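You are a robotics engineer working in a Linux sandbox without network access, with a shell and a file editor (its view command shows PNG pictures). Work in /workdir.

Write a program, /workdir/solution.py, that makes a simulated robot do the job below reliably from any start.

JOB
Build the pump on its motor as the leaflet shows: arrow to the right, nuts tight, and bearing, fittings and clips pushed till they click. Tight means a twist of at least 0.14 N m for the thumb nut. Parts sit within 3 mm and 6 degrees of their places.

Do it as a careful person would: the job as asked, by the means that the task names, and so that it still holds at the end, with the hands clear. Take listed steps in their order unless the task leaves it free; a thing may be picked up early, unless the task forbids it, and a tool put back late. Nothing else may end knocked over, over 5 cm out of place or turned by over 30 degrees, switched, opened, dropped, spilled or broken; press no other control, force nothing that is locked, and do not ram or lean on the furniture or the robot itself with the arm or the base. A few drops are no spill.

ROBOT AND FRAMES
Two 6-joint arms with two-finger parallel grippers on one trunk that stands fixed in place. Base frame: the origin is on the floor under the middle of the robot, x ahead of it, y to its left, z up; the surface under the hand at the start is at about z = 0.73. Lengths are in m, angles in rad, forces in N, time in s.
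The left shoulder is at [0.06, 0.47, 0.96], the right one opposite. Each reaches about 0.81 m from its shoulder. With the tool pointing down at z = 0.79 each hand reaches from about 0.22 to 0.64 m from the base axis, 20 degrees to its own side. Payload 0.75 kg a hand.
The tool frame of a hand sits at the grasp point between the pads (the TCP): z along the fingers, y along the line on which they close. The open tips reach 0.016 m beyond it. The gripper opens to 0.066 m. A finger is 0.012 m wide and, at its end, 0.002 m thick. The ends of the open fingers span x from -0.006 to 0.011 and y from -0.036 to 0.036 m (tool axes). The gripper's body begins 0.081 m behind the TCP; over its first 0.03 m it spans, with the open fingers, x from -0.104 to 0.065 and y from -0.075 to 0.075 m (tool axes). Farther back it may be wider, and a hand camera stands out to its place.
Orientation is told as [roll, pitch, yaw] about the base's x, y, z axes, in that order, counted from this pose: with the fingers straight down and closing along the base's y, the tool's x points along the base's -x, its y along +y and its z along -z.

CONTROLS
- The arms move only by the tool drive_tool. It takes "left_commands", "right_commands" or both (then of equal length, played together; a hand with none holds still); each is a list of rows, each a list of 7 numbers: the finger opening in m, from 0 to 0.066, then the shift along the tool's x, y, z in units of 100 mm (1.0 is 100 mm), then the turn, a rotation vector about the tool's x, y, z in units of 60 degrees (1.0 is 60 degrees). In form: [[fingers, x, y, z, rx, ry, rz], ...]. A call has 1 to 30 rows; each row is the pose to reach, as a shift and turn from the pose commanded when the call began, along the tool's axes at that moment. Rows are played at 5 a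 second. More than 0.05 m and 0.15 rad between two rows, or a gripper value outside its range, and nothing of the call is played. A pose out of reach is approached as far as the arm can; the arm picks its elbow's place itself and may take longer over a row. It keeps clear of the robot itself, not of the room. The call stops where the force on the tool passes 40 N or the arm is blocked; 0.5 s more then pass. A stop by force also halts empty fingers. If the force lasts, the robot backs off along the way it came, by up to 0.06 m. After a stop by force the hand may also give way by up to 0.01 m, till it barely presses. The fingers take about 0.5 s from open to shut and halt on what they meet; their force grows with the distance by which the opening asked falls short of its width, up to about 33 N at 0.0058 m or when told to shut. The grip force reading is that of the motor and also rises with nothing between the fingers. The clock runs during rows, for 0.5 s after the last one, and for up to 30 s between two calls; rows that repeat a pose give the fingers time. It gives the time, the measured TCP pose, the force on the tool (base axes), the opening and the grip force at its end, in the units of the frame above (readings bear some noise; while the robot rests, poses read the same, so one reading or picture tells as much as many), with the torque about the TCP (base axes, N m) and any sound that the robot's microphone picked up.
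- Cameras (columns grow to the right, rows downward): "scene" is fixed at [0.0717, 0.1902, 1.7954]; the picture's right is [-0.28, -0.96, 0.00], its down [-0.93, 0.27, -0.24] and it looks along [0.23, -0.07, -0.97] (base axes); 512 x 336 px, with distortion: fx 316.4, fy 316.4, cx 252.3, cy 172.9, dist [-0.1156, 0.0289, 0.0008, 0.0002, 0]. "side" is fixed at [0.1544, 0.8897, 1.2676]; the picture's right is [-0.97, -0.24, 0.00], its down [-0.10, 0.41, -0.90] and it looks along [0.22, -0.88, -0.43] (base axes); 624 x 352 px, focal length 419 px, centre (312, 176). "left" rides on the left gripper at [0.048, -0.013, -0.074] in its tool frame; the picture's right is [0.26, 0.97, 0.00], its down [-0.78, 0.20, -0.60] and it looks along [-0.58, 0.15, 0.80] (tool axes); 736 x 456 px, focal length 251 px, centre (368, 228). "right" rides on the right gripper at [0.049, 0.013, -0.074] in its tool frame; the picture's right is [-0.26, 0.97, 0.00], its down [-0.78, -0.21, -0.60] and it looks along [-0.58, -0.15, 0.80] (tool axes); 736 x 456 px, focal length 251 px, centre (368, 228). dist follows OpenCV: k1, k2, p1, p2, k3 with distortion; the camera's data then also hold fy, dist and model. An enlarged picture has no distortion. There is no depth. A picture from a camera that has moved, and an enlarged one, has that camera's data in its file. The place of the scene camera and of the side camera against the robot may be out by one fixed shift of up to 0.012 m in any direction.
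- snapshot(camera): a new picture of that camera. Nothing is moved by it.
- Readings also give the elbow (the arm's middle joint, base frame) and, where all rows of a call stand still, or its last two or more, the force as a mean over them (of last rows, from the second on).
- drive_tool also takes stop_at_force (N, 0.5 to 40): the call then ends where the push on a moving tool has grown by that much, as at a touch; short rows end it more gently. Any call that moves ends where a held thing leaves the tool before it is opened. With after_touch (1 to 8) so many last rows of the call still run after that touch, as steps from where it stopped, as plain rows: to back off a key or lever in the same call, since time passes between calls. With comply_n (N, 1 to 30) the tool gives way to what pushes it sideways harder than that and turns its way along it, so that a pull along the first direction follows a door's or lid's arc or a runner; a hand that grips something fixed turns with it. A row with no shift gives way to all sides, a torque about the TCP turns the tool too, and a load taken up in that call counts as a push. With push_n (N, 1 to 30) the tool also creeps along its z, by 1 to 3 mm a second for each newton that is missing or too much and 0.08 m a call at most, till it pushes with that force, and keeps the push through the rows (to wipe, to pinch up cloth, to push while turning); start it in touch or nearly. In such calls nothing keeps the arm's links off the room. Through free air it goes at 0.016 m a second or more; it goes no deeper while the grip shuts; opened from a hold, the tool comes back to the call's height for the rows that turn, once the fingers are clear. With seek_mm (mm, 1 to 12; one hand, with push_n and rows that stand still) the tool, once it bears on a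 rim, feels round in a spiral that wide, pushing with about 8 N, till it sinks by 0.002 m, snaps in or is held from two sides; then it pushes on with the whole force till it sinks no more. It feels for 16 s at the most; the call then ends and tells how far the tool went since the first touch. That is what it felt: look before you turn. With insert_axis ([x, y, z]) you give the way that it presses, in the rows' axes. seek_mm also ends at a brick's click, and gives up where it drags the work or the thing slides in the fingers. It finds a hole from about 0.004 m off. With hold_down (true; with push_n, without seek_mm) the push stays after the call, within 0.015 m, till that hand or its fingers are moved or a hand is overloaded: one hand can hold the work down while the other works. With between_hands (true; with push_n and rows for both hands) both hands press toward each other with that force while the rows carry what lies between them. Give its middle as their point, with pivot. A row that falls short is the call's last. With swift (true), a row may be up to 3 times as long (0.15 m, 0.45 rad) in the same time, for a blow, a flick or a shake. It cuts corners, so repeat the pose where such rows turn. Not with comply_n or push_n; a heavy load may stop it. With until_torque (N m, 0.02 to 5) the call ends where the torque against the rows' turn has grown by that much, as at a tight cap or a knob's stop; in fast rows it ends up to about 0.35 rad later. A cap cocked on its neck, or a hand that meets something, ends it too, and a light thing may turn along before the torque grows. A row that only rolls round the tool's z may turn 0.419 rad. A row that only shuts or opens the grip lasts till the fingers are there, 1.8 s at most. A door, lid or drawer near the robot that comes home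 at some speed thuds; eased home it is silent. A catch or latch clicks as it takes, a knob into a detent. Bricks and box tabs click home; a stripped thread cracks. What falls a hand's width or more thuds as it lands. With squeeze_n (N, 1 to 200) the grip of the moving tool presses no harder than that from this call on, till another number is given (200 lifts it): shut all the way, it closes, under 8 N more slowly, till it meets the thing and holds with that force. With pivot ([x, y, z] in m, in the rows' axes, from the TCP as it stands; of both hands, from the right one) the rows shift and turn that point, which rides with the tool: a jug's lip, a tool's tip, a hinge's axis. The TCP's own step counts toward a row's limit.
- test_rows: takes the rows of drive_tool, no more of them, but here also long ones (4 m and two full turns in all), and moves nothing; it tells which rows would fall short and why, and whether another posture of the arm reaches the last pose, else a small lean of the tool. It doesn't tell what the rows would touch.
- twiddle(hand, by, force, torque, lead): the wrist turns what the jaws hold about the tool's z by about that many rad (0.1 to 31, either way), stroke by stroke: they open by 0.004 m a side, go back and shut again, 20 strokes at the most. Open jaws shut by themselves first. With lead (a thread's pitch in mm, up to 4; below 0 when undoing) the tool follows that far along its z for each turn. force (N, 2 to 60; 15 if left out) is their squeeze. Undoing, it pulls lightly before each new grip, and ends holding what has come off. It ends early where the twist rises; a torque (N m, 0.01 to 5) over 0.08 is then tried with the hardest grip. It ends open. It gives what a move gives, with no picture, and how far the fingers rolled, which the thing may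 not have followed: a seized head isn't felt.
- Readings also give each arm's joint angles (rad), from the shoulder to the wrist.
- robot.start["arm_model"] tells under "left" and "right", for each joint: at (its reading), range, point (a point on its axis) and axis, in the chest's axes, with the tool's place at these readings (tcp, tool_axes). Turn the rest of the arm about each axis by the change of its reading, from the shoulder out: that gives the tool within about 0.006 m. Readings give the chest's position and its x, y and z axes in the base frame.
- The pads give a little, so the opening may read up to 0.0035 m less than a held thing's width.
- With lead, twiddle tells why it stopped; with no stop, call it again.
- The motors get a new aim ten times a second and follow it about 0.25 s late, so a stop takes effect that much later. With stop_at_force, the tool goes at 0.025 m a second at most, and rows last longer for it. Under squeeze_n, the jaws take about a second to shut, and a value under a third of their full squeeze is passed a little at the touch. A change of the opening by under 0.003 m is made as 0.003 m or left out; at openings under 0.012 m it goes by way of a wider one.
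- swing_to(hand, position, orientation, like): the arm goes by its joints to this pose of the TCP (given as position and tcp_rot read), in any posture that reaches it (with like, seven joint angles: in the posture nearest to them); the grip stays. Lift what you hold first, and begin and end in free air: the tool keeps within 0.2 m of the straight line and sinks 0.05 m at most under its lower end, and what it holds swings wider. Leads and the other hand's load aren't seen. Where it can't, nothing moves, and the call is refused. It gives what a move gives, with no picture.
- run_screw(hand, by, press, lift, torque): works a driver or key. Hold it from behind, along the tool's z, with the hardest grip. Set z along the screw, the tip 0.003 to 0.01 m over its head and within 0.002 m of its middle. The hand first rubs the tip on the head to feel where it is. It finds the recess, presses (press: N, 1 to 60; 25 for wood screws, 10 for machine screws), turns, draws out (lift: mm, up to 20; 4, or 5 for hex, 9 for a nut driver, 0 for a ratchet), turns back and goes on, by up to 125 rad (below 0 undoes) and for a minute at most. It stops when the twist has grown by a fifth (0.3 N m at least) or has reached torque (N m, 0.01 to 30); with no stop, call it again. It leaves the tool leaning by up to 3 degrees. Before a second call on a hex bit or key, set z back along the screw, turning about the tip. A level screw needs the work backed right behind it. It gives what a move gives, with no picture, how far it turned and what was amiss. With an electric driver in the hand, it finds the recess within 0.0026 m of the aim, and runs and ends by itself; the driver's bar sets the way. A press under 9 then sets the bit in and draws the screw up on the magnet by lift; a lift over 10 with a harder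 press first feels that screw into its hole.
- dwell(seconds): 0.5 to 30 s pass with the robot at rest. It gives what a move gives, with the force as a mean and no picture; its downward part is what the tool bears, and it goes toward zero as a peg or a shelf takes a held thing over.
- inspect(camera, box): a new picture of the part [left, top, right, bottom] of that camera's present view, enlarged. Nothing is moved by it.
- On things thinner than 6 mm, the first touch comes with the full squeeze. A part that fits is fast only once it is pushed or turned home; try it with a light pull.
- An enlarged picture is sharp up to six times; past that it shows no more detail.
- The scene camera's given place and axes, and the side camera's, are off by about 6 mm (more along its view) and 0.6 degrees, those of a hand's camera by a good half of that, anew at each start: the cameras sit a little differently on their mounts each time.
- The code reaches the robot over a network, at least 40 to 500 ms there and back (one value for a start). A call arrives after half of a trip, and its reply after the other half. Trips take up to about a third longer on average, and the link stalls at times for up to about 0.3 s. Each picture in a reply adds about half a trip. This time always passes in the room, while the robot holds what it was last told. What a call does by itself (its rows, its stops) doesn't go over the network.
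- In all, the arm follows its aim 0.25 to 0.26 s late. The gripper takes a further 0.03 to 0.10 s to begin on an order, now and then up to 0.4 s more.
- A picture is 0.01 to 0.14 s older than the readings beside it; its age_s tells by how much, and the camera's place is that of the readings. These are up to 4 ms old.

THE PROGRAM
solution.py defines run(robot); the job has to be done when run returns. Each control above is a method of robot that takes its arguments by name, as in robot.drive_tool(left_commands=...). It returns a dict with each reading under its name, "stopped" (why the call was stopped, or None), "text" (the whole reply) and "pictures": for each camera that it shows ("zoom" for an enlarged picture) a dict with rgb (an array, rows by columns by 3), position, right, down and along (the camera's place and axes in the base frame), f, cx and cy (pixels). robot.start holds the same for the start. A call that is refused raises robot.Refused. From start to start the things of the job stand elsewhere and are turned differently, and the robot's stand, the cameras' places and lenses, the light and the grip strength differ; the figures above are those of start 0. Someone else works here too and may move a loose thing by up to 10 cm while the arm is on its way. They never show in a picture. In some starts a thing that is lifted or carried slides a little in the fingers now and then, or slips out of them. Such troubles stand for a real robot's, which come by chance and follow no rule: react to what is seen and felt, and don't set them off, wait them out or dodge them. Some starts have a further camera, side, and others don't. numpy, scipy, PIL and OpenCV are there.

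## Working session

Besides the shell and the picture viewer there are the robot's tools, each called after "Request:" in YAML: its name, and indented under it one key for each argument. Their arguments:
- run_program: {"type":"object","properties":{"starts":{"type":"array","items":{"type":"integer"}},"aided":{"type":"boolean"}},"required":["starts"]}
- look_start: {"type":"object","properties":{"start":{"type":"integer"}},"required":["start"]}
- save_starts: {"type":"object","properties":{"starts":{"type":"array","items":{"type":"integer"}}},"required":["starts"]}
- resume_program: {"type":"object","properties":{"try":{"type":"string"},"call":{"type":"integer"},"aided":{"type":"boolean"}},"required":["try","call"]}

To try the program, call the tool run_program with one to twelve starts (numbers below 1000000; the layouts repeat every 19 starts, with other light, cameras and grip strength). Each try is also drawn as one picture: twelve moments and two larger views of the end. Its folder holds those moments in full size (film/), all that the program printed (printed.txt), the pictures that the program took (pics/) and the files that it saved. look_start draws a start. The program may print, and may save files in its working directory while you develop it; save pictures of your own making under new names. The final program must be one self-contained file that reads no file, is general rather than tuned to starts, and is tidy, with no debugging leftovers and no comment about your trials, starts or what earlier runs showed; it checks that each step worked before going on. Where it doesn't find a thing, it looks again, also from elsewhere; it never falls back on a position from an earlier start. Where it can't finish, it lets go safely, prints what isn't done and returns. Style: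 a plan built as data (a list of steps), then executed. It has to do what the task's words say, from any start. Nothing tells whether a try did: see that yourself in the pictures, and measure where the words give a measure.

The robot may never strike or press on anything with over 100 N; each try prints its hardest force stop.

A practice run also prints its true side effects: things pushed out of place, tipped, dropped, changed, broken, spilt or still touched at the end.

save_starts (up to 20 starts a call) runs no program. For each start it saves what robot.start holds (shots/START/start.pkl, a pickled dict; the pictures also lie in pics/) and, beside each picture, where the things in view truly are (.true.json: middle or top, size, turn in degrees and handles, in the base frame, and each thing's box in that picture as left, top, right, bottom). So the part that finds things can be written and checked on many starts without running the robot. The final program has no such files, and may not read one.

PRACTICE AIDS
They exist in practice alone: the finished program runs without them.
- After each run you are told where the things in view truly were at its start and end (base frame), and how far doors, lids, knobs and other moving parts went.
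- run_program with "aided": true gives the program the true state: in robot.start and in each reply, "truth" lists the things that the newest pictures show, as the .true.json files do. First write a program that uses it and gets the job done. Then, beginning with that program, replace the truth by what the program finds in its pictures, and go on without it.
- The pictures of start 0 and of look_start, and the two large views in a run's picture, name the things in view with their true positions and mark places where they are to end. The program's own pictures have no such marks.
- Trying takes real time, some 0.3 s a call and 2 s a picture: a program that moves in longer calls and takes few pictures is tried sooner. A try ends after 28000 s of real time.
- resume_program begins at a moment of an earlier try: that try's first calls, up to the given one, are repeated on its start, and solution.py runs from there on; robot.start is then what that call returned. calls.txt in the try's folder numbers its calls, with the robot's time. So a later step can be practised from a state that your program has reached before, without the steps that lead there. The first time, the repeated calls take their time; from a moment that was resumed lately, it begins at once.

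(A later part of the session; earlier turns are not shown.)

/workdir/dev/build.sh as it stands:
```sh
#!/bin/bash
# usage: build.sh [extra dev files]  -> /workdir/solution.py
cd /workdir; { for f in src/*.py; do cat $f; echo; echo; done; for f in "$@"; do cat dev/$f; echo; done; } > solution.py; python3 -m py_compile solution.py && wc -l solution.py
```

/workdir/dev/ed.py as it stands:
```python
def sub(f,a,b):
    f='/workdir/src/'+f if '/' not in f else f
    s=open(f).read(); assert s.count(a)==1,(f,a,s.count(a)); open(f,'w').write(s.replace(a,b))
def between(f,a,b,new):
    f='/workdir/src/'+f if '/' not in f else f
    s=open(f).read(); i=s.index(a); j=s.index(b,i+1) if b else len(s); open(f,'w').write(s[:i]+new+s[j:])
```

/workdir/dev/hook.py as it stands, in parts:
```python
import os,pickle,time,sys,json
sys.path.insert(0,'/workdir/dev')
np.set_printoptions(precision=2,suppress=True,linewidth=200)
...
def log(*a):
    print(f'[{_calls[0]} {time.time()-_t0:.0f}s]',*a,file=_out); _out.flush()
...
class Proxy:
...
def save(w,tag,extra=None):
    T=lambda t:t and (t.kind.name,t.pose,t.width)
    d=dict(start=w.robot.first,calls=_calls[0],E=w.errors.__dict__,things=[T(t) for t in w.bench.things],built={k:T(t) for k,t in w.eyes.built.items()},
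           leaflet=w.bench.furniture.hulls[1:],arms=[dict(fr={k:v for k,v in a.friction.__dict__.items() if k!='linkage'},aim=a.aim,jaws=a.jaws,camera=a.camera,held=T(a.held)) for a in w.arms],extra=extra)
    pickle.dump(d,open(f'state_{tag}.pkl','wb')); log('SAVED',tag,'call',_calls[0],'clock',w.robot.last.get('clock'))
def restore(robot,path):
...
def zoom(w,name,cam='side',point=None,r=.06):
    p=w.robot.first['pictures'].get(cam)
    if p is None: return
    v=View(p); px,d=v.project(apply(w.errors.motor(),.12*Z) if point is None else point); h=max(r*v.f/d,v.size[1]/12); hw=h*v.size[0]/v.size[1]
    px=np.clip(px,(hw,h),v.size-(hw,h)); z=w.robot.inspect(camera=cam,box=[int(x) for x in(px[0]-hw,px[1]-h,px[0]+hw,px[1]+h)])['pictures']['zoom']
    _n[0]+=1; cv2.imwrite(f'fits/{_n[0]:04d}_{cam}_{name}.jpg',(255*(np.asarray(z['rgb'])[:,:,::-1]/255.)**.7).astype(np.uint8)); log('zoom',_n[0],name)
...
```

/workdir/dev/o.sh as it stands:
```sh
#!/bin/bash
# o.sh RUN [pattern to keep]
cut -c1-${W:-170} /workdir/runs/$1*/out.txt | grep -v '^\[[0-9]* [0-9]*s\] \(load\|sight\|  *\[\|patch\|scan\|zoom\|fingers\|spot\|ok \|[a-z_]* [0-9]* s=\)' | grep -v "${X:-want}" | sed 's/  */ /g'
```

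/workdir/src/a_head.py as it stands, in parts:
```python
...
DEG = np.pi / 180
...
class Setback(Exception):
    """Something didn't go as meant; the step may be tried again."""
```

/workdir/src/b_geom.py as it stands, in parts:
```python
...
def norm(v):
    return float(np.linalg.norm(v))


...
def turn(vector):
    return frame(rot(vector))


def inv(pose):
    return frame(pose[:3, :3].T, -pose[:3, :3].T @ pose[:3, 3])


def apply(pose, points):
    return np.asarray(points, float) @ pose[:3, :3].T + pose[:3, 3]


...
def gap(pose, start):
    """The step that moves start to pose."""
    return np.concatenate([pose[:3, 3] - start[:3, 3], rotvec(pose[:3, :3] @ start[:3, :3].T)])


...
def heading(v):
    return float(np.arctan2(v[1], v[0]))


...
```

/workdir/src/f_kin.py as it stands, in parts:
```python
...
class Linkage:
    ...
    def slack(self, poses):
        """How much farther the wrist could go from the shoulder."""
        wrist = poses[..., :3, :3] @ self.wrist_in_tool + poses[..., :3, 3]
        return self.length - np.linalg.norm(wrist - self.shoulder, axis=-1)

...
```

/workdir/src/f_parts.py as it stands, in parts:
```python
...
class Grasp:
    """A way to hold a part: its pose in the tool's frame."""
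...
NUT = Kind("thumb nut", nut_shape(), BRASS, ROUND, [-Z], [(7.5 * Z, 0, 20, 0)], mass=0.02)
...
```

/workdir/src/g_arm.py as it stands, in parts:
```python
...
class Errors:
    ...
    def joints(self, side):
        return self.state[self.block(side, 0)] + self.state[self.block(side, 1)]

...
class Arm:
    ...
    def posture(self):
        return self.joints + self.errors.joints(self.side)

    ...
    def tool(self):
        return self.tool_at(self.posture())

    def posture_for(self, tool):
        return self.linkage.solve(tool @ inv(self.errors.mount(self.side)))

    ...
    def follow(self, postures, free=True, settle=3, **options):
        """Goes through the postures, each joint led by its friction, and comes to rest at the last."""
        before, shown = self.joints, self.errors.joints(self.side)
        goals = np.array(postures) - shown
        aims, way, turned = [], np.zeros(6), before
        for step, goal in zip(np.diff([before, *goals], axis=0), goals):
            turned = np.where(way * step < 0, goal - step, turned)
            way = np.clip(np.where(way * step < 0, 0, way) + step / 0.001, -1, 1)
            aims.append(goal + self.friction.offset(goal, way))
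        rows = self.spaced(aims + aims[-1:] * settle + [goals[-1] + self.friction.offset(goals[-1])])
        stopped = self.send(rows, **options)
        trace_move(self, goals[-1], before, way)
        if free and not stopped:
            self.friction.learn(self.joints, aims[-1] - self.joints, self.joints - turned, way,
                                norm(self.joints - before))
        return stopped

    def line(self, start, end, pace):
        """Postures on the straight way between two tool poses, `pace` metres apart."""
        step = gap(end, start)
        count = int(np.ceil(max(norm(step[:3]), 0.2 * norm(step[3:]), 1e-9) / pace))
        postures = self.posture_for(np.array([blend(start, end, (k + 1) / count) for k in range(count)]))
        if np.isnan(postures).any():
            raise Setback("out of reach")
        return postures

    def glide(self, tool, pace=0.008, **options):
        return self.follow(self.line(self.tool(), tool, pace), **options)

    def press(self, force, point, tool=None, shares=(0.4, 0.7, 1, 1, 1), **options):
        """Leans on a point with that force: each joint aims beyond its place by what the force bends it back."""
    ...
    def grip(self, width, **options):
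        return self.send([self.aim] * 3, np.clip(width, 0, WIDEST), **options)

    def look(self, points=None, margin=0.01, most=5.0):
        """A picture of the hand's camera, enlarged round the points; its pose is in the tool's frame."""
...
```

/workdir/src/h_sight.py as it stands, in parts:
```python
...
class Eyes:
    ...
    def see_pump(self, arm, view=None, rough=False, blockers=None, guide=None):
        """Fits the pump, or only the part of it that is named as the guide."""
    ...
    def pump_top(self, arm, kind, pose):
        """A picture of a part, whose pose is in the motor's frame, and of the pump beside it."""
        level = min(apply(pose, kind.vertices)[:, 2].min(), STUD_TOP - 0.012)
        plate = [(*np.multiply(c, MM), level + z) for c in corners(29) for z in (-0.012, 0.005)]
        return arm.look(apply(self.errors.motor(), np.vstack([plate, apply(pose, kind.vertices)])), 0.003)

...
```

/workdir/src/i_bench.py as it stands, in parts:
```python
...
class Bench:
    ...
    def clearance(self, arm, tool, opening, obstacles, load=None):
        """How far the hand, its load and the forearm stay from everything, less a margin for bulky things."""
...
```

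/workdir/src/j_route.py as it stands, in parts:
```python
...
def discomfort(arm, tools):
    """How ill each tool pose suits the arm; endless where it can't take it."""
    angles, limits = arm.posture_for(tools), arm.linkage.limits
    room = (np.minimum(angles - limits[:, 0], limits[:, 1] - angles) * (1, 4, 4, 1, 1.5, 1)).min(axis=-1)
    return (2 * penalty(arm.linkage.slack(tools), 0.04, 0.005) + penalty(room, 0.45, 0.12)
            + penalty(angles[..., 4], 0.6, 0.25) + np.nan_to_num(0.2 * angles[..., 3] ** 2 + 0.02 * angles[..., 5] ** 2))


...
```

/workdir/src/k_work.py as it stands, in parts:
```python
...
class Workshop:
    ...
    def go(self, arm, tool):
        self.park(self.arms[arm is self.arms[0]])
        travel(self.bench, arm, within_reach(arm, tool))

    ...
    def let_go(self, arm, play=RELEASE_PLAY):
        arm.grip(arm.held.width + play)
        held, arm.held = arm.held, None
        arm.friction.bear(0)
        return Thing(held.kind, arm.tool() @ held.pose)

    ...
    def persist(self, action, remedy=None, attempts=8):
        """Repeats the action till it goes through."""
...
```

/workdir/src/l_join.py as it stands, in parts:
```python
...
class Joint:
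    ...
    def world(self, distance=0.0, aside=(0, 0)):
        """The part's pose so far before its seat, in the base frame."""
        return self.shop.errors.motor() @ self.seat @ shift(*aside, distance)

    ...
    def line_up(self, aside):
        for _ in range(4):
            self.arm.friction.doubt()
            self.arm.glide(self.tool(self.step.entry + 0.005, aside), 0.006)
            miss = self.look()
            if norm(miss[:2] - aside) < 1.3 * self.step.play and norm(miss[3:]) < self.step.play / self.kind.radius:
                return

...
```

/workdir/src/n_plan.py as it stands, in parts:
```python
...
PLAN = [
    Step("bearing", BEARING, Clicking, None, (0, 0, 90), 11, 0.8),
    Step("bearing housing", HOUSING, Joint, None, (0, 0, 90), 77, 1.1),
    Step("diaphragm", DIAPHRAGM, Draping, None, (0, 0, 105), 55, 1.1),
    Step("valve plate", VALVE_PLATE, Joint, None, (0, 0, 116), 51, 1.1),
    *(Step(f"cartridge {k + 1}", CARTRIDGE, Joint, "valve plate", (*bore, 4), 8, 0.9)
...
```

```bash
cd /workdir; cat > src/m_screw.py <<'EOF'
# ---------------------------------------------------------------- turning a nut

STROKE_STEP = 7.5 * DEG
STROKE_HOLDS = [Grasp(7.5 * Z, 0, 20, 0, lean * DEG, 0).pose for lean in (0, 6, 12, 18, 24, 30, 36)]


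class Turning(Joint):
    """The work on a thumb nut: strokes about its stud, which the hand makes at a lean where it must."""

    height = 0.005

    def at(self, hold, angles):
        """The tool's poses for a hold on the nut, so far clockwise."""
        return self.world(self.height) @ np.array([turn(-angle * Z) for angle in angles]) @ inv(hold)

    def sweep(self, hold):
        """The angles of the longest stroke that the arm can make with this hold."""
        arm, bench = self.arm, self.shop.bench
        angles = np.arange(-2 * np.pi, 2 * np.pi, STROKE_STEP)
        tools = self.at(hold, angles)
        free = (discomfort(arm, tools) < 2.2) & (arm.linkage.slack(tools) > 0.01)
        free[1:] &= np.abs(np.diff(arm.posture_for(tools), axis=0)).max(axis=1) < 4 * STROKE_STEP
        obstacles = bench.obstacles()
        free[free] = [bench.clearance(arm, tool, 0.029, obstacles) > 0.002 for tool in tools[free]]
        runs = [list(run) for good, run in itertools.groupby(range(len(angles)), free.__getitem__) if good]
        return angles[max(runs, key=len, default=[])]
EOF
python3 - <<'EOF'
import sys; sys.path.insert(0,'/workdir/dev')
from ed import sub
sub('/workdir/src/g_arm.py','''        before, shown = self.joints, self.errors.joints(self.side)
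''','''        if np.isnan(postures).any():
            raise Setback("out of reach")
        before, shown = self.joints, self.errors.joints(self.side)
''')
EOF
cat > dev/x_t.py <<'EOF'
def tr(w):
    t=[x for x in getattr(w.robot,'truth',[]) if 'nut' in x['name'] and x['centre'][2]>.85]
    return [(x['centre'],x['yaw'],x['tilt']) for x in t]
def run(robot):
    w,_=restore(Proxy(robot),'/workdir/runs/031_start2/state_cover.pkl')
    j=Turning(w,PLAN[11]); w.persist(j.bring); arm=j.arm
    hold=arm.held.pose; A=j.sweep(hold); log('sweep',A[[0,-1]]/DEG)
    j.seat=j.seat@turn(-A[1]*Z); A=A[1:-1]-A[1]
    w.go(arm,j.tool(j.lead)); j.look(); j.line_up(np.zeros(2))
    for h in (.006,.003):
        arm.glide(j.tool(h),.002,free=False); j.height=j.look()[2]; log(tr(w)); zoom(w,'nut')
    save(w,'nut_on',(arm.side,j.seat,j.height))
    hold=arm.held.pose=inv(arm.tool())@j.world(j.height)
    for k in range(9):
        A=j.sweep(hold); log('sweep',A[[0,-1]]/DEG, j.height)
        if k==0: A=A[A>0]
        else:
            arm.grip(.029)
            now=-heading((inv(j.world())@arm.tool()@hold)[:3,0]); now=min((now+n*2*np.pi for n in(-1,0,1)),key=lambda a:abs(a-A[-1]))
            arm.follow(arm.posture_for(j.at(hold,A[A<now+.01][::-1])),settle=1)
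            log('back',arm.torque*100); 
            w.eyes.see_pump(arm,w.eyes.pump_top(arm,NUT,j.seat)); log('   off',(apply(inv(j.world())@arm.tool()@hold,[0,0,.0075]))*1000,tr(w))
            arm.grip(0); log('grip',arm.opening)
        j.height-=.001
        s=arm.follow(arm.posture_for(j.at(hold,A)),free=False,settle=1,until_torque=.2)
        log('TORQUE',s,arm.torque*100,arm.force,(arm.aim-arm.joints)*1000); log(arm.reply['text'][:300])
        j.height=j.look()[2]; log(tr(w))
        save(w,f'nut{k}',(arm.side,j.seat,j.height,hold))
        if s: zoom(w,'nut')
EOF
dev/build.sh hook.py x_a.py x_t.py
```

```text
2172 solution.py
```

Request:
resume_program:
  try: "031_start2"
  call: 422
  aided: true

```text
start 2: the program crashed; ended at 937 s after 100 calls; force stops 0; side effects: none; picture: runs/032_start2/film.png
truly, at the start (base frame, m): bearing housing middle [0.539, 0.272, 0.741], turned 15.0 degrees; pump diaphragm middle [0.596, 0.185, 0.735], turned -14.0 degrees; valve plate middle [0.334, 0.124, 0.736], turned 28.0 degrees; valve cartridge middle [0.302, 0.295, 0.739], turned -126.0 degrees; valve cartridge middle [0.383, 0.25, 0.739], turned 74.0 degrees; valve cartridge middle [0.637, 0.387, 0.739], turned 116.0 degrees; valve cartridge middle [0.612, 0.266, 0.739], turned -159.0 degrees; pump cover middle [0.449, -0.28, 0.745], turned 4.0 degrees; drive bearing middle [0.452, 0.323, 0.737], turned 17.0 degrees; thumb nut middle [0.336, 0.019, 0.737], turned 69.0 degrees; thumb nut middle [0.284, 0.038, 0.737], turned 15.0 degrees; thumb nut middle [0.503, -0.036, 0.737], turned 71.0 degrees; thumb nut middle [0.398, -0.041, 0.737], turned 16.0 degrees; port fitting middle [0.409, 0.529, 0.742], turned 108.0 degrees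; port clip middle [0.569, -0.013, 0.737], turned -76.0 degrees; port fitting middle [0.335, -0.13, 0.742], turned 72.0 degrees
truly, at the end (base frame, m): bearing housing middle [0.46, 0.15, 0.833], turned 0.0 degrees; pump diaphragm middle [0.46, 0.15, 0.842], turned 0.0 degrees; valve plate middle [0.46, 0.149, 0.854], turned 90.0 degrees; valve cartridge middle [0.459, 0.166, 0.861], turned -96.0 degrees; valve cartridge middle [0.476, 0.149, 0.862], turned 14.0 degrees; valve cartridge middle [0.46, 0.133, 0.862], turned 139.0 degrees; valve cartridge middle [0.444, 0.149, 0.862], turned 126.0 degrees; pump cover middle [0.461, 0.15, 0.875], turned -89.0 degrees; drive bearing middle [0.46, 0.15, 0.829], turned -160.0 degrees; thumb nut middle [0.438, 0.128, 0.897], turned -142.0 degrees; thumb nut middle [0.284, 0.038, 0.737], turned 15.0 degrees; thumb nut middle [0.503, -0.036, 0.737], turned 71.0 degrees; thumb nut middle [0.398, -0.041, 0.737], turned 16.0 degrees; port fitting middle [0.409, 0.529, 0.742], turned 108.0 degrees; port clip middle [0.569, -0.013, 0.737], turned -76.0 degrees; port fitting middle [0.335, -0.13, 0.742], turned 72.0 degrees
Traceback (most recent call last):
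  File "solution.py", line 2169, in run
    j.height=j.look()[2]; log(tr(w))
             ~~~~~~^^
  File "solution.py", line 1767, in look
    if not self.eyes.see_load(arm, view) and not self.inside:
           ~~~~~~~~~~~~~~~~~~^^^^^^^^^^^
  File "solution.py", line 1127, in see_load
    raise Setback(f"the {held.kind.name} isn't in the fingers")
<run_path>.Setback: the thumb nut isn't in the fingers
```

```bash
cd /workdir; W=260 dev/o.sh 032 | tail -70; ls runs/032_start2/fits | tail -30; wc -l solution.py
```

```text
[488 849s] [([0.438, 0.128, 0.898], 69.0, 0)]
[488 849s] SAVED nut4 call 488 clock None
[488 849s] sweep [ -7.5 315. ] -0.000665662438324905
[491 858s] back [ 1. 0. -3.]
[492 859s] off [-1.54 0.55 4.12] [([0.438, 0.128, 0.898], 69.0, 0)]
[493 861s] grip 0.018
[495 908s] TORQUE None [15. 9. 2.] [ 4.7 -3.6 2.3] [ 0.57 -27.57 -17.37 0.87 9.58 -2.35]
[495 908s] clock: 850.2
left_position: [0.4421, 0.1261, 0.908]
left_tcp_rot: [-0.08, -0.29, 2.679]
left_wrist_force: [4.7, -3.6, 2.3]
left_torque: [0.15, 0.09, 0.02]
left_opening: 0.018
left_finger_force: 32.9
left_joint angles: [0.733, 0.908, 0.0, 0.661, -0.002, 1.873, -2.883]
left_elbow: [0.2629, 0.287, 1.09
[496 910s] J [-1.1 1.1 -0.2 2.6 2.8 0. ] F [ 5. -4. 2.]
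[496 910s] [([0.438, 0.128, 0.897], 112.0, 0)]
[496 910s] SAVED nut5 call 496 clock None
[496 910s] sweep [ -7.5 315. ] -0.0001801495464385551
[499 924s] back [ 5. -3. -2.]
[500 925s] off [ 0.01 -1.22 9.58] [([0.438, 0.128, 0.897], 112.0, 0)]
[501 931s] grip 0.018
[503 978s] ROBOT drive_tool stopped in row 16 (left hand): the torque grew by the amount asked; the commanded pose is now the measured one []
[503 978s] TORQUE stopped in row 16 (left hand): the torque grew by the amount asked; the commanded pose is now the measured one [ 10. 3. -11.] [ 2.7 -1.2 5. ] [ -2.42 -21.74 -15.06 -2.08 3.26 3.79]
[503 978s] clock: 878.0
left_position: [0.4427, 0.1274, 0.9098]
left_tcp_rot: [-0.065, -0.258, 2.97]
left_wrist_force: [2.7, -1.2, 5.0]
left_torque: [0.1, 0.03, -0.11]
left_opening: 0.0182
left_finger_force: 33.2
left_joint angles: [0.702, 0.846, 0.0, 0.763, 0.075, 1.787, -2.613]
left_elbow: [0.2621, 0.3002, 1
[504 979s] J [-2. 0.8 2.9 0.8 0.7 0. ] F [ 3. -1. 5.]
[504 979s] [([0.438, 0.128, 0.897], -135.0, 0)]
[504 979s] SAVED nut6 call 504 clock None
[505 983s] sweep [ -7.5 315. ] 0.002876611668202543
[508 995s] back [ 1. -1. -3.]
[509 995s] off [ 0.53 -0.09 5.64] [([0.438, 0.128, 0.897], -135.0, 0)]
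[510 1000s] grip 0.018
[511 1009s] ROBOT drive_tool stopped in row 8 (left hand): the torque grew by the amount asked; the commanded pose is now the measured one []
[511 1009s] TORQUE stopped in row 8 (left hand): the torque grew by the amount asked; the commanded pose is now the measured one [ -5. -22. -13.] [ 0.1 2.7 -0.6] [ -2.18 -21.68 -15.24 -7.05 3.27 3.3 ]
[511 1009s] clock: 896.1
left_position: [0.4418, 0.1246, 0.9169]
left_tcp_rot: [-0.029, -0.398, 1.347]
left_wrist_force: [0.1, 2.7, -0.6]
left_torque: [-0.05, -0.22, -0.13]
left_opening: 0.0182
left_finger_force: 32.6
left_joint angles: [0.862, 0.782, 0.0, 0.888, -0.335, 1.686, 2.201]
left_elbow: [0.2251, 0.277
[512 1011s] J [ 0.4 -0.4 -0.9 2.2 -0.8 0. ] F [ 0. 3. -1.]
[512 1011s] [([0.438, 0.128, 0.897], -136.0, 0)]
[512 1011s] SAVED nut7 call 512 clock None
[513 1013s] sweep [ -7.5 315. ] -0.000912540295281216
[517 1044s] back [ 5. 1. -1.]
[518 1045s] off [0.64 0.28 4.44] [([0.438, 0.128, 0.897], -136.0, 0)]
[519 1050s] grip 0.018
[521 1108s] ROBOT drive_tool stopped in row 17 (left hand): the held thing left the tool; the commanded pose is now the measured one []
[521 1108s] TORQUE stopped in row 17 (left hand): the held thing left the tool; the commanded pose is now the measured one [ 1. 4. -3.] [ 2.7 -1.2 0.2] [ -2.09 -23.01 -15.6 -3.69 2.9 3.03]
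[521 1108s] clock: 936.6
left_position: [0.4542, 0.1321, 0.911]
left_tcp_rot: [-0.082, -0.253, 2.702]
left_wrist_force: [2.7, -1.2, 0.2]
left_torque: [0.01, 0.04, -0.03]
left_opening: 0.0
left_finger_force: 25.3
left_joint angles: [0.714, 0.899, 0.0, 0.66, -0.012, 1.848, -2.882]
left_elbow: [0.266, 0.2922, 1.10
0022_load.jpg
0023_sight.jpg
0024_side_nut.jpg
0025_load.jpg
0026_sight.jpg
0027_sight.jpg
0028_load.jpg
0029_sight.jpg
0030_sight.jpg
0031_load.jpg
0032_sight.jpg
0033_sight.jpg
0034_load.jpg
0035_sight.jpg
0036_sight.jpg
0037_load.jpg
0038_sight.jpg
0039_sight.jpg
0040_load.jpg
0041_load.jpg
0042_sight.jpg
0043_sight.jpg
0044_load.jpg
0045_sight.jpg
0046_side_nut.jpg
0047_sight.jpg
0048_load.jpg
0049_sight.jpg
0050_side_nut.jpg
0051_sight.jpg
2172 solution.py
```

```bash
cd /workdir; X='^left_\|clock:\|SAVED' W=200 dev/o.sh 032 | head -70; cat dev/mont.py; tail -25 runs/032_start2/calls.txt | cut -c1-200
```

```text
[422 652s] LEG thumb nut left 15 True 0.02 [332.84 17.84 737.44] [438.96 123.93 889.48]
[428 661s] miss [ 4.71 0.02 24.88]
[430 664s] miss [ 0.22 -1.9 1.5 ]
[432 666s] miss [-0.35 -1.14 -0.33]
[433 668s] grip 0.0184 33.1
[435 671s] held [ 0.22 1.14 -0.17 0.02 0.57 -0. ] [-0.13 -0.03 -0.5 0.19 0.55 -0.05]
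[437 678s] J [ 4.7 2.1 21.1 0.5 -0.2 0. ] F [ 0. 1. -1.]
[439 682s] J [-3.4 -0.5 24.3 2.5 0.4 0. ] F [ 1. -1. -0.]
[441 685s] J [-2.1 -0.2 22.5 0.3 -0.2 -0. ] F [-1. 0. -0.]
[441 685s] sweep [-165. 157.5]
[443 696s] J [ 4.5 -9. 27.4 -0.3 -0. 0. ] F [-2. 3. -0.]
[445 700s] J [ 0.2 1.3 12.1 0.4 0.2 -0. ] F [ 3. -3. 0.]
[447 703s] J [ 0.3 0.9 11.4 -0.1 0. 0. ] F [ 2. -4. 0.]
[449 706s] J [ 0.9 0.2 5.2 -0. 0.1 -0. ] F [ 3. -3. 0.]
[449 706s] [([0.438, 0.127, 0.904], -131.0, 3)]
[452 711s] J [ 0.7 -0.5 2.4 2. 0.1 0. ] F [ 0. 2. -3.]
[452 711s] [([0.438, 0.128, 0.902], -131.0, 0)]
[453 712s] sweep [ -7.5 315. ] 0.002422635083927139
[455 725s] TORQUE None [-13. 5. 4.] [-2.5 0.1 -3.2] [ 2.2 -20.95 -20.14 -0.92 9.23 -3.05]
[456 726s] J [ 0.7 -0. 2.9 1.6 1.6 -0. ] F [-2. 0. -3.]
[456 726s] [([0.438, 0.128, 0.901], -86.0, 0)]
[456 726s] sweep [ -7.5 315. ] 0.0028670522440237198
[459 735s] back [ 4. -1. -5.]
[460 736s] off [ 0.96 -0.86 7.63] [([0.438, 0.128, 0.901], -86.0, 0)]
[461 738s] grip 0.0184
[463 751s] TORQUE None [-3. 0. 2.] [-0.5 0.5 0.6] [ -0.59 -32.48 -13.62 0.91 1.46 -2. ]
[464 752s] J [ 1.5 -0.6 1.3 0.7 1.2 0. ] F [-0. 0. 1.]
[464 752s] [([0.438, 0.128, 0.9], -44.0, 0)]
[464 753s] sweep [ -7.5 315. ] 0.0013019096850168006
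[467 762s] back [ 5. 3. -1.]
[468 763s] off [ 0.44 -0.04 7.63] [([0.438, 0.128, 0.9], -44.0, 0)]
[469 765s] grip 0.018
[471 783s] TORQUE None [-14. -13. 2.] [-3. 1.2 -1.2] [ 0.77 -23.54 -23.67 -4.21 14.76 -3.9 ]
[472 784s] J [0.8 0.2 1.4 1.7 1.5 0. ] F [-3. 1. -1.]
[472 784s] [([0.438, 0.128, 0.9], -6.0, 0)]
[472 784s] sweep [ -7.5 315. ] 0.001364826698289006
[475 794s] back [-3. 1. -3.]
[476 795s] off [ 1.12 -1.81 12.44] [([0.438, 0.128, 0.9], -6.0, 0)]
[477 797s] grip 0.0182
[479 815s] TORQUE None [ 0. -6. 7.] [-5.9 5.5 -0.2] [ 0.5 -15.6 -13.76 -4.3 -7.7 -3.21]
[480 816s] J [ 2.6 -1.9 2.9 -6.5 -7.2 0. ] F [-6. 6. -0.]
[480 816s] [([0.438, 0.128, 0.899], 30.0, 0)]
[480 816s] sweep [ -7.5 315. ] 0.0028703941040865294
[483 826s] back [-3. 0. -3.]
[484 827s] off [ 0.46 -0.89 10.21] [([0.438, 0.128, 0.899], 30.0, 0)]
[485 829s] grip 0.0184
[487 847s] TORQUE None [21. 7. 4.] [ 0.1 -0.3 3.6] [ -0.06 -21.16 -18.13 -3.46 -3. -1.61]
[488 849s] J [ 1.6 -0.7 -0.7 -2.2 -3. 0. ] F [ 0. -0. 4.]
[488 849s] [([0.438, 0.128, 0.898], 69.0, 0)]
[488 849s] sweep [ -7.5 315. ] -0.000665662438324905
[491 858s] back [ 1. 0. -3.]
[492 859s] off [-1.54 0.55 4.12] [([0.438, 0.128, 0.898], 69.0, 0)]
[493 861s] grip 0.018
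[495 908s] TORQUE None [15. 9. 2.] [ 4.7 -3.6 2.3] [ 0.57 -27.57 -17.37 0.87 9.58 -2.35]
[496 910s] J [-1.1 1.1 -0.2 2.6 2.8 0. ] F [ 5. -4. 2.]
[496 910s] [([0.438, 0.128, 0.897], 112.0, 0)]
[496 910s] sweep [ -7.5 315. ] -0.0001801495464385551
[499 924s] back [ 5. -3. -2.]
[500 925s] off [ 0.01 -1.22 9.58] [([0.438, 0.128, 0.897], 112.0, 0)]
[501 931s] grip 0.018
[503 978s] ROBOT drive_tool stopped in row 16 (left hand): the torque grew by the amount asked; the commanded pose is now the measured one []
[503 978s] TORQUE stopped in row 16 (left hand): the torque grew by the amount asked; the commanded pose is now the measured one [ 10. 3. -11.] [ 2.7 -1.2 5. ] [ -2.42 -21.74 -15.06 -2.08 3.26 
[504 979s] J [-2. 0.8 2.9 0.8 0.7 0. ] F [ 3. -1. 5.]
[504 979s] [([0.438, 0.128, 0.897], -135.0, 0)]
[505 983s] sweep [ -7.5 315. ] 0.002876611668202543
[508 995s] back [ 1. -1. -3.]
[509 995s] off [ 0.53 -0.09 5.64] [([0.438, 0.128, 0.897], -135.0, 0)]
[510 1000s] grip 0.018
[511 1009s] ROBOT drive_tool stopped in row 8 (left hand): the torque grew by the amount asked; the commanded pose is now the measured one []
[511 1009s] TORQUE stopped in row 8 (left hand): the torque grew by the amount asked; the commanded pose is now the measured one [ -5. -22. -13.] [ 0.1 2.7 -0.6] [ -2.18 -21.68 -15.24 -7.05 3.27 
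import sys, cv2, numpy as np
def mont(files, out, cols=3, scale=1.0, label=True, gamma=1.0):
    ims=[]
    for f in files:
        im=cv2.imread(f) if isinstance(f,str) else f
        if im is None: continue
        if scale!=1: im=cv2.resize(im,None,fx=scale,fy=scale,interpolation=cv2.INTER_AREA if scale<1 else cv2.INTER_CUBIC)
        if gamma!=1: im=(255*(im/255.)**gamma).astype(np.uint8)
        if label and isinstance(f,str): cv2.putText(im,'/'.join(f.split('/')[-3:]).replace('pics/',''),(3,12),0,0.4,(0,255,255),1)
        ims.append(im)
    h=max(i.shape[0] for i in ims); w=max(i.shape[1] for i in ims)
    rows=(len(ims)+cols-1)//cols
    M=np.zeros((rows*h,cols*w,3),np.uint8)
    for k,i in enumerate(ims):
        r,c=divmod(k,cols); M[r*h:r*h+i.shape[0],c*w:c*w+i.shape[1]]=i
    cv2.imwrite(out,M)
if __name__=='__main__':
    mont(sys.argv[5:],sys.argv[1],int(sys.argv[2]),float(sys.argv[3]),gamma=float(sys.argv[4]))
498 859.4 s drive_tool
499 863.9 s drive_tool
500 864.0 s inspect
501 865.9 s drive_tool
502 872.6 s drive_tool
503 878.0 s drive_tool
504 878.2 s inspect
505 878.8 s inspect
506 880.7 s drive_tool
507 887.5 s drive_tool
508 891.4 s drive_tool
509 891.5 s inspect
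510 893.4 s drive_tool
511 896.1 s drive_tool
512 896.3 s inspect
513 896.8 s inspect
514 898.7 s drive_tool
515 905.6 s drive_tool
516 912.3 s drive_tool
517 918.2 s drive_tool
518 918.3 s inspect
519 920.2 s drive_tool
520 931.0 s drive_tool
521 936.6 s drive_tool
522 936.8 s inspect
```

```bash
cd /workdir; cat > src/m_screw.py <<'EOF'
# ---------------------------------------------------------------- turning a nut

STROKE_STEP = 7 * DEG
STROKE_HOLDS = [Grasp(7.5 * Z, 0, 20, 0, lean * DEG, 0).pose for lean in (0, 6, 12, 18, 24, 30, 36)]
STROKE_OPENING = 0.03
THREAD, PITCH = 0.0048, 0.0008


class Turning(Joint):
    """The work on a thumb nut: strokes about its stud, which the hand makes at a lean where it must."""

    turned = 0.0

    def at(self, hold, angles, sunk=0.0):
        """The tool's poses for a hold on the nut, so far clockwise."""
        height = max(THREAD - PITCH * self.turned / (2 * np.pi), 0) - sunk
        return self.world(height) @ np.array([turn(-angle * Z) for angle in angles]) @ inv(hold)

    def sweep(self, arm, hold):
        """The angles of the longest stroke that the arm can make with this hold."""
        angles, obstacles = np.arange(-2 * np.pi, 2 * np.pi, STROKE_STEP), self.shop.bench.obstacles()
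        tools = self.at(hold, angles)
        free = (discomfort(arm, tools) < 2.2) & (arm.linkage.slack(tools) > 0.01)
        free[1:] &= np.abs(np.diff(arm.posture_for(tools), axis=0)).max(axis=1) < 3 * STROKE_STEP
        free[free] = [self.shop.bench.clearance(arm, tool, STROKE_OPENING, obstacles) > 0.002 for tool in tools[free]]
        runs = [list(run) for good, run in itertools.groupby(range(len(angles)), free.__getitem__) if good]
        return angles[max(runs, key=len, default=[])]

    def twist(self):
        """The torque with which the nut holds back the hand, from the wrist's last joint."""
        axis = self.arm.tool()[:3, 2]
        return (self.arm.torque @ axis) / (self.world()[:3, 2] @ axis)
EOF
cat > dev/x_t.py <<'EOF'
def tr(w):
    t=[x for x in getattr(w.robot,'truth',[]) if 'nut' in x['name'] and x['centre'][2]>.85]
    return [(x['centre'],x['yaw'],x['tilt']) for x in t]
def run(robot):
    w,_=restore(Proxy(robot),'/workdir/runs/031_start2/state_cover.pkl')
    j=Turning(w,PLAN[11]); w.persist(j.bring); arm=j.arm
    hold=arm.held.pose; A=j.sweep(arm,hold); log('sweep',A[[0,-1]]/DEG)
    j.seat=j.seat@turn(-A[1]*Z); A=A[1:-1]-A[1]
    w.go(arm,j.tool(j.lead)); j.look(); j.line_up(np.zeros(2))
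    for h in (.005,.002):
        arm.glide(j.tool(h),.002,free=False); j.look(); log(tr(w))
    def pull():
        z=arm.tool()[2,3]; t=arm.tool(); arm.press(5*Z,t[:3,3],shares=(.5,1,1)); log('pull',(arm.tool()[2,3]-z)*1000,arm.force,tr(w)); arm.glide(t,free=False)
    pull()
    hold=arm.held.pose
    arm.follow(arm.posture_for(j.at(hold,A,.002)),free=False,settle=0); j.turned+=A[-1]; log('first',j.twist(),tr(w))
    pull()
    w.let_go(arm,.01)
    for H in STROKE_HOLDS: log(len(j.sweep(arm,H)),len(j.sweep(w.arms[1],H)))
    hold=STROKE_HOLDS[0]; A=j.sweep(arm,hold); tight=0
    for k in range(9):
        arm.grip(STROKE_OPENING)
        P=arm.posture_for(j.at(hold,A)); n=np.abs(P-arm.posture()).max(axis=1).argmin()
        arm.follow(P[:n+1][::-1],settle=1)
        for _ in range(3):
            w.eyes.see_pump(arm,w.eyes.pump_top(arm,NUT,j.seat)); off=gap(arm.tool(),j.at(hold,A[:1])[0])[:3]; log('   off',off*1000,j.twist(),tr(w))
            if norm(off)<.002: break
            arm.glide(j.at(hold,A[:1])[0])
        arm.grip(0); log('grip',arm.opening)
        i=0
        while i<len(A)-1:
            n=1 if 0<tight<25 else 15 if j.turned<5*2*np.pi else 4
            part=A[i+1:i+1+n]; i+=len(part)
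            s=arm.follow(arm.posture_for(j.at(hold,part)),free=False,settle=0); j.turned+=len(part)*STROKE_STEP
            log('T',round(j.turned/DEG),round(j.twist(),3),((arm.aim-arm.joints)*1000).round(),arm.force,arm.opening,tr(w))
            if tight or j.twist()>.075: tight+=1
            if tight>34 or s: break
        if tight>34 or s: break
    arm.grip(STROKE_OPENING); log(tr(w),j.twist())
    log(robot.twiddle(hand=arm.side,by=1.0,torque=0.2,lead=.8)['text'][-700:])
EOF
dev/build.sh hook.py x_a.py x_t.py
```

```text
2189 solution.py
```

Request:
resume_program:
  try: "031_start2"
  call: 422
  aided: true

```text
start 2: the program ran to its end; ended at 918 s after 117 calls; force stops 0; side effects: quad nut is still touched; picture: runs/033_start2/film.png
truly, at the start (base frame, m): bearing housing middle [0.539, 0.272, 0.741], turned 15.0 degrees; pump diaphragm middle [0.596, 0.185, 0.735], turned -14.0 degrees; valve plate middle [0.334, 0.124, 0.736], turned 28.0 degrees; valve cartridge middle [0.302, 0.295, 0.739], turned -126.0 degrees; valve cartridge middle [0.383, 0.25, 0.739], turned 74.0 degrees; valve cartridge middle [0.637, 0.387, 0.739], turned 116.0 degrees; valve cartridge middle [0.612, 0.266, 0.739], turned -159.0 degrees; pump cover middle [0.449, -0.28, 0.745], turned 4.0 degrees; drive bearing middle [0.452, 0.323, 0.737], turned 17.0 degrees; thumb nut middle [0.336, 0.019, 0.737], turned 69.0 degrees; thumb nut middle [0.284, 0.038, 0.737], turned 15.0 degrees; thumb nut middle [0.503, -0.036, 0.737], turned 71.0 degrees; thumb nut middle [0.398, -0.041, 0.737], turned 16.0 degrees; port fitting middle [0.409, 0.529, 0.742], turned 108.0 degrees; port clip middle [0.569, -0.013, 0.737], turned -76.0 degrees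; port fitting middle [0.335, -0.13, 0.742], turned 72.0 degrees
truly, at the end (base frame, m): bearing housing middle [0.46, 0.15, 0.833], turned 0.0 degrees; pump diaphragm middle [0.46, 0.15, 0.842], turned 0.0 degrees; valve plate middle [0.46, 0.149, 0.854], turned 90.0 degrees; pump cover middle [0.461, 0.15, 0.875], turned -89.0 degrees; thumb nut middle [0.438, 0.128, 0.897], turned -92.0 degrees; thumb nut middle [0.284, 0.038, 0.737], turned 15.0 degrees; thumb nut middle [0.503, -0.036, 0.737], turned 71.0 degrees; thumb nut middle [0.398, -0.041, 0.737], turned 16.0 degrees; port fitting middle [0.409, 0.529, 0.742], turned 108.0 degrees; port clip middle [0.569, -0.013, 0.737], turned -76.0 degrees; port fitting middle [0.335, -0.13, 0.742], turned 72.0 degrees; port clip middle [0.252, -0.125, 0.737], turned -54.0 degrees; pump parts board middle [0.39, 0.42, 0.737], turned -90.0 degrees; leaflet middle [0.782, 0.201, 0.863], turned -89.0 degrees
```

```bash
cd /workdir; X='^left_\|clock:\|SAVED\| J ' W=200 dev/o.sh 033 | sed 's/^\[[0-9]* //' | head -150
```

```text
0s] LEG thumb nut left 15 True 0.02 [332.84 17.84 737.44] [438.96 123.93 889.48]
9s] miss [ 4.32 -0.04 24.58]
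11s] miss [ 0.46 0.02 -0.17]
13s] grip 0.0184 32.9
16s] held [-0.53 -0.02 1.13 -0.04 0.73 0.01] [-0.06 0.03 0.96 -0.27 0.87 0.07]
24s] sweep [-164. 158.]
46s] [([0.438, 0.128, 0.902], -107.0, 0)]
51s] [([0.439, 0.129, 0.905], -107.0, 2)]
53s] pull 9.072739434383248 [ 2. -0.9 -1.7] [([0.44, 0.13, 0.914], -107.0, 2)]
70s] first 0.010008553232575702 [([0.438, 0.128, 0.901], -56.0, 0)]
72s] pull 0.30153266200871887 [ -2.4 3.8 -17.2] [([0.438, 0.128, 0.901], -56.0, 0)]
76s] 48 0
77s] 48 0
77s] 48 0
77s] 47 0
77s] 40 0
78s] 36 0
78s] 34 4
89s] off [ 1.91 1.94 -0.29] -0.01988415250255765 [([0.438, 0.128, 0.901], -57.0, 0)]
91s] off [-2. -0.54 0.6 ] 0.020111666253960686 [([0.438, 0.128, 0.901], -57.0, 0)]
93s] off [ 0.56 -1.75 0.46] 1.9335557033532897e-05 [([0.438, 0.128, 0.901], -57.0, 0)]
95s] grip 0.0184
99s] T 413 0.05 [ -3. -20. -16. -5. 2. -1.] [-0.9 0.3 -0.2] 0.0184 [([0.438, 0.128, 0.901], -161.0, 0)]
104s] T 518 0.041 [ -0. -21. -15. 2. 0. -7.] [-0.7 0.7 0.2] 0.0184 [([0.438, 0.128, 0.9], 94.0, 0)]
109s] T 623 0.03 [ -1. -20. -13. -0. 10. -5.] [ 1.4 -1.6 -0.2] 0.0184 [([0.438, 0.128, 0.9], -11.0, 0)]
110s] T 637 0.059 [ -1. -22. -10. -1. 7. -5.] [ 1.2 -0.9 0.1] 0.0184 [([0.438, 0.128, 0.9], -24.0, 0)]
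118s] off [-0.21 1.21 -0.43] -0.010056231324769536 [([0.438, 0.128, 0.9], -24.0, 0)]
119s] grip 0.0184
122s] T 742 0.04 [ 1. -23. -15. -5. 4. -5.] [ 0.5 -0.7 0.6] 0.0184 [([0.438, 0.128, 0.9], -128.0, 0)]
125s] T 847 0.04 [ -1. -25. -10. -5. 1. -6.] [ 0.8 -0.3 -0.7] 0.0184 [([0.438, 0.128, 0.9], 128.0, 0)]
130s] T 952 0.049 [ -0. -22. -13. -3. -4. -12.] [-0.2 1.2 0.6] 0.0184 [([0.438, 0.128, 0.9], 24.0, 0)]
132s] T 966 0.06 [ -1. -21. -17. -2. -0. -6.] [-1.7 0.1 0. ] 0.0184 [([0.438, 0.128, 0.899], 9.0, 0)]
141s] off [ 0.03 -0.04 0.82] -0.02998638342557133 [([0.438, 0.128, 0.899], 9.0, 0)]
143s] grip 0.0182
149s] T 1071 0.02 [ 2. -22. -10. -5. -3. -6.] [-0.1 -0.2 0. ] 0.0182 [([0.438, 0.128, 0.899], -93.0, 0)]
155s] T 1176 0.07 [ 0. -19. -17. -5. 3. -6.] [-1.9 1.5 -0.4] 0.018 [([0.438, 0.128, 0.899], 162.0, 0)]
161s] T 1281 0.04 [ 0. -21. -11. -1. -5. -4.] [-1. 0.2 0. ] 0.0182 [([0.438, 0.128, 0.899], 58.0, 0)]
163s] T 1295 0.06 [ -1. -18. -15. -1. 1. -1.] [-1.6 1.4 1.5] 0.0182 [([0.438, 0.128, 0.899], 44.0, 0)]
173s] off [0.51 0.73 0.24] -0.05000235807104535 [([0.438, 0.128, 0.899], 44.0, 0)]
175s] grip 0.018
182s] T 1400 0.05 [ 2. -21. -14. -1. -1. -2.] [-1.7 1.9 -0.1] 0.018 [([0.438, 0.128, 0.899], -59.0, 0)]
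187s] T 1505 0.071 [ 1. -24. -9. -2. -6. -4.] [-1.3 -0.7 2.1] 0.018 [([0.438, 0.128, 0.898], -164.0, 0)]
195s] T 1610 0.06 [ 1. -20. -13. -2. -3. -5.] [-2.5 1.4 0.1] 0.018 [([0.438, 0.128, 0.898], 91.0, 0)]
200s] T 1624 0.07 [ 0. -19. -14. -0. -2. -4.] [-2.1 2.6 -0.1] 0.018 [([0.438, 0.128, 0.898], 77.0, 0)]
210s] off [-0.51 -0.63 -0.96] 0.019983886950820488 [([0.438, 0.128, 0.898], 77.0, 0)]
213s] grip 0.018
230s] T 1729 0.05 [ 0. -20. -18. -1. 2. -6.] [-0.4 0.3 -3.1] 0.018 [([0.438, 0.128, 0.898], -27.0, 0)]
249s] T 1834 0.052 [ 1. -26. -9. -1. -6. -5.] [-0.7 1.8 1.3] 0.018 [([0.438, 0.128, 0.898], -132.0, 0)]
257s] T 1862 0.09 [ 1. -25. -7. -1. -7. -4.] [-1.6 0.4 2.8] 0.018 [([0.438, 0.128, 0.898], -160.0, 0)]
263s] T 1869 0.071 [ 2. -25. -10. -3. -5. -9.] [-3.1 1.9 0.7] 0.018 [([0.438, 0.128, 0.898], -167.0, 0)]
268s] T 1876 0.08 [ 2. -24. -10. -3. -5. -4.] [-2.7 2.6 2. ] 0.018 [([0.438, 0.128, 0.897], -174.0, 0)]
273s] T 1883 0.06 [ 2. -23. -13. -3. -3. -5.] [ 0.5 -0.2 1.2] 0.018 [([0.438, 0.128, 0.897], 179.0, 0)]
277s] T 1890 0.04 [ 2. -23. -10. -3. -4. -10.] [-1. 1.4 0.6] 0.018 [([0.438, 0.128, 0.897], 172.0, 0)]
281s] T 1897 0.05 [ 1. -23. -12. -3. -3. -4.] [-1.7 1. 0.3] 0.018 [([0.438, 0.128, 0.897], 165.0, 0)]
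286s] T 1904 0.05 [ 1. -24. -12. -2. -4. -9.] [-1.4 0.9 1. ] 0.018 [([0.438, 0.128, 0.897], 158.0, 0)]
290s] T 1911 0.08 [ 3. -22. -12. -2. -3. -3.] [-0.5 0.4 2.7] 0.018 [([0.438, 0.128, 0.897], 151.0, 0)]
295s] T 1918 0.03 [ 2. -24. -10. -3. -3. -2.] [-1.3 2.1 -1.3] 0.018 [([0.438, 0.128, 0.897], 144.0, 0)]
298s] T 1925 0.06 [ 1. -24. -9. -3. -7. -5.] [-3.2 2.2 0.3] 0.018 [([0.438, 0.128, 0.897], 137.0, 0)]
302s] T 1932 0.08 [ 2. -22. -11. -2. -3. -7.] [0.4 0.9 0.5] 0.018 [([0.438, 0.128, 0.897], 130.0, 0)]
306s] T 1939 0.07 [ 1. -23. -11. -3. -5. -2.] [-2.4 1.6 0.8] 0.018 [([0.438, 0.128, 0.897], 123.0, 0)]
310s] T 1946 0.04 [ 1. -24. -9. -2. -6. -3.] [-2.2 2.8 0.8] 0.018 [([0.438, 0.128, 0.897], 116.0, 0)]
314s] T 1953 0.07 [ 0. -25. -10. -2. -6. -7.] [0.3 0.9 2.9] 0.018 [([0.438, 0.128, 0.897], 109.0, 0)]
325s] off [ 0.64 0.34 -0.28] -0.0399550829994101 [([0.438, 0.128, 0.897], 109.0, 0)]
330s] grip 0.018
333s] T 1960 0.059 [ 2. -23. -11. -3. -3. -5.] [-0.1 0.8 0.1] 0.018 [([0.438, 0.128, 0.897], 103.0, 0)]
338s] T 1967 0.04 [ 2. -22. -13. -3. -0. -0.] [-2. 2.7 -0.4] 0.018 [([0.438, 0.128, 0.897], 95.0, 0)]
342s] T 1974 0.06 [ 3. -20. -14. -2. 1. -7.] [0.3 0.7 0.6] 0.018 [([0.438, 0.128, 0.897], 89.0, 0)]
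346s] T 1981 0.071 [ 2. -23. -12. -1. -4. -3.] [-0.9 0.9 0.4] 0.018 [([0.438, 0.128, 0.897], 81.0, 0)]
350s] T 1988 0.08 [ 1. -21. -15. -2. -0. -2.] [ 0. 0.6 -0.4] 0.018 [([0.438, 0.128, 0.897], 74.0, 0)]
354s] T 1995 0.08 [ 2. -22. -11. -1. -3. -1.] [-1. 2. -0.1] 0.018 [([0.438, 0.128, 0.897], 67.0, 0)]
359s] T 2002 0.07 [ 3. -20. -12. -2. -1. -4.] [-2. 1.4 -1. ] 0.018 [([0.438, 0.128, 0.897], 60.0, 0)]
363s] T 2009 0.08 [ 3. -18. -16. -2. 1. -5.] [-0.5 1.5 -0.9] 0.018 [([0.438, 0.128, 0.897], 53.0, 0)]
368s] T 2016 0.05 [ 2. -22. -11. -1. -3. -1.] [-1. 1.6 0.2] 0.018 [([0.438, 0.128, 0.897], 46.0, 0)]
373s] T 2023 0.041 [ 2. -21. -13. -1. -3. -4.] [-2.5 2.4 0.9] 0.018 [([0.438, 0.128, 0.897], 39.0, 0)]
377s] T 2030 0.03 [ 2. -21. -13. -1. -3. -7.] [-1.9 0.5 0.2] 0.018 [([0.438, 0.128, 0.897], 33.0, 0)]
383s] T 2058 0.07 [ 1. -21. -14. -2. -1. -2.] [-1.7 1.1 0.8] 0.018 [([0.438, 0.128, 0.897], 4.0, 0)]
390s] T 2086 0.08 [ 2. -21. -12. -2. -4. -5.] [-2.5 0.4 0.5] 0.018 [([0.438, 0.128, 0.897], -23.0, 0)]
397s] T 2114 0.09 [ 3. -21. -12. -2. -3. -2.] [-2.4 1.2 -0.4] 0.018 [([0.438, 0.128, 0.897], -52.0, 0)]
405s] T 2142 0.23 [ 4. -21. -14. -4. -2. -10.] [-1.2 0.7 4. ] 0.018 [([0.438, 0.128, 0.897], -79.0, 0)]
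413s] T 2170 0.11 [ 0. -20. -12. -5. 4. -7.] [-1.7 0.3 0.3] 0.0184 [([0.438, 0.128, 0.897], -89.0, 0)]
420s] T 2198 0.19 [ -5. -21. -9. -6. -2. -7.] [-2.5 0.6 1.2] 0.0184 [([0.438, 0.128, 0.897], -92.0, 0)]
427s] T 2226 0.229 [ -5. -22. -9. -13. -14. -6.] [-6.6 2.4 2.3] 0.018 [([0.438, 0.128, 0.897], -92.0, 0)]
434s] ROBOT drive_tool stopped in row 5 (left hand): the held thing left the tool; the commanded pose is now the measured one []
434s] T 2254 0.019 [ 2. -21. -13. -4. -1. 6.] [-2.4 1.6 2.4] 0.0 [([0.438, 0.128, 0.897], -92.0, 0)]
437s] [([0.438, 0.128, 0.897], -92.0, 0)] -0.008779109906139955
445s] left_torque: [0.01, 0.06, 0.0]
right_position: [0.2925, -0.4708, 1.0631]
right_tcp_rot: [-0.03, -0.044, -0.017]
right_wrist_force: [-0.5, -0.5, 0.8]
right_mean force: [0.12, 0.13, 0.12]
right_torque: [0.02, -0.02, 0.01]
right_opening: 0.066
right_finger_force: 0.1
right_joint angles: [0.024, -0.447, 0.0, 1.997, -0.033, 1.55, 0.042]
right_elbow: [-0.0161, -0.472, 1.256]
chest position: [-0.0001, 0.0001, 0.9599]
chest axes: [[1.0, 0.0, 0.0], [0.0, 1.0, 0.0], [0.0, 0.0, 1.0]]
fingers rolled: 0.0
strokes: 0
stopped: the jaws are shut, and hold nothing
```

```bash
cd /workdir; head -48 runs/033_start2/out.txt | cut -c1-150; python3 dev/mont.py dev/m.png 3 0.7 1 runs/033_start2/fits/00{16,17,18,19,20,21}*.jpg
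```

```text
[422 0s] LEG thumb nut left 15 True 0.02 [332.84  17.84 737.44] [438.96 123.93 889.48]
[425 6s] scan 1 [ 4.5   0.22 -0.32]
[426 6s] sight 2 s=0.75 z=1.7 n=138 [336.6   15.92 729.87]
[428 9s] sight 3 s=0.72 z=2.4 n=143 [336.23  15.87 728.79]
[428 9s]    miss [ 4.32 -0.04 24.58]
[430 11s] sight 4 s=0.64 z=2.8 n=154 [337.02  16.04 728.78]
[430 11s]    miss [ 0.46  0.02 -0.17]
[431 13s]    grip 0.0184 32.9
[433 16s] load 5 s=0.63 z=1.5 n=108 [ 4.28  0.03 24.2 ]
[433 16s]    held [-0.53 -0.02  1.13 -0.04  0.73  0.01] [-0.06  0.03  0.96 -0.27  0.87  0.07]
[435 23s] load 6 s=0.69 z=0.2 n=97 [ 4.25  0.04 24.27]
[435 24s] sight 7 s=0.66 z=2.8 n=822 [460.1  146.6  732.39]
[435 24s]    J [ 2.8 -0.1 21.6  0.2 -0.2 -0. ] F [0. 0. 0.]
[435 24s] sweep [-164.  158.]
[437 35s] load 8 s=0.73 z=0.9 n=99 [ 4.56  0.02 23.94]
[437 35s] sight 9 s=0.64 z=1.9 n=744 [461.93 145.5  732.63]
[437 35s]    J [-0.8  0.  23.2  2.3  0.3 -0. ] F [ 2. -3.  1.]
[439 38s] load 10 s=0.74 z=0.8 n=101 [ 4.53  0.01 23.93]
[439 39s] sight 11 s=0.63 z=1.7 n=702 [461.05 145.62 731.02]
[439 39s]    J [ 1.  -0.5 19.8  0.1  0.2  0. ] F [-2.  3. -1.]
[441 41s] load 12 s=0.72 z=0.9 n=100 [ 4.54  0.03 23.92]
[441 42s] sight 13 s=0.60 z=2.9 n=660 [462.1  145.44 733.17]
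[441 42s]    J [ 0.7  0.5  9.  -0.3 -0.1 -0. ] F [ 0. -2. -0.]
[443 45s] load 14 s=0.67 z=1.7 n=99 [ 4.84  0.06 23.74]
[443 46s] sight 15 s=0.60 z=1.8 n=631 [461.94 145.85 732.46]
[443 46s]    J [ 0.4 -0.1  3.1  2.6  0.   0. ] F [ 1. -1. -5.]
[443 46s] [([0.438, 0.128, 0.902], -107.0, 0)]
[445 50s] load 16 s=0.69 z=1.7 n=101 [ 4.87  0.02 23.69]
[445 51s] sight 17 s=0.61 z=2.2 n=634 [461.7  144.25 732.48]
[445 51s]    J [-0.5 -0.4  6.5  0.2  0.5  0. ] F [-2.  3. -0.]
[445 51s] [([0.439, 0.129, 0.905], -107.0, 2)]
[446 53s] pull 9.072739434383248 [ 2.  -0.9 -1.7] [([0.44, 0.13, 0.914], -107.0, 2)]
[449 70s] first 0.010008553232575702 [([0.438, 0.128, 0.901], -56.0, 0)]
[450 72s] pull 0.30153266200871887 [ -2.4   3.8 -17.2] [([0.438, 0.128, 0.901], -56.0, 0)]
[452 76s] 48 0
[452 77s] 48 0
[452 77s] 48 0
[452 77s] 47 0
[452 77s] 40 0
[452 78s] 36 0
[452 78s] 34 4
[456 89s] sight 18 s=0.64 z=1.2 n=675 [461.87 146.52 732.33]
[456 89s]    off [ 1.91  1.94 -0.29] -0.01988415250255765 [([0.438, 0.128, 0.901], -57.0, 0)]
[458 91s] sight 19 s=0.63 z=1.4 n=662 [460.98 146.63 731.82]
[458 91s]    off [-2.   -0.54  0.6 ] 0.020111666253960686 [([0.438, 0.128, 0.901], -57.0, 0)]
[460 93s] sight 20 s=0.63 z=1.1 n=718 [460.62 146.2  731.66]
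[460 93s]    off [ 0.56 -1.75  0.46] 1.9335557033532897e-05 [([0.438, 0.128, 0.901], -57.0, 0)]
[461 95s] grip 0.0184
```

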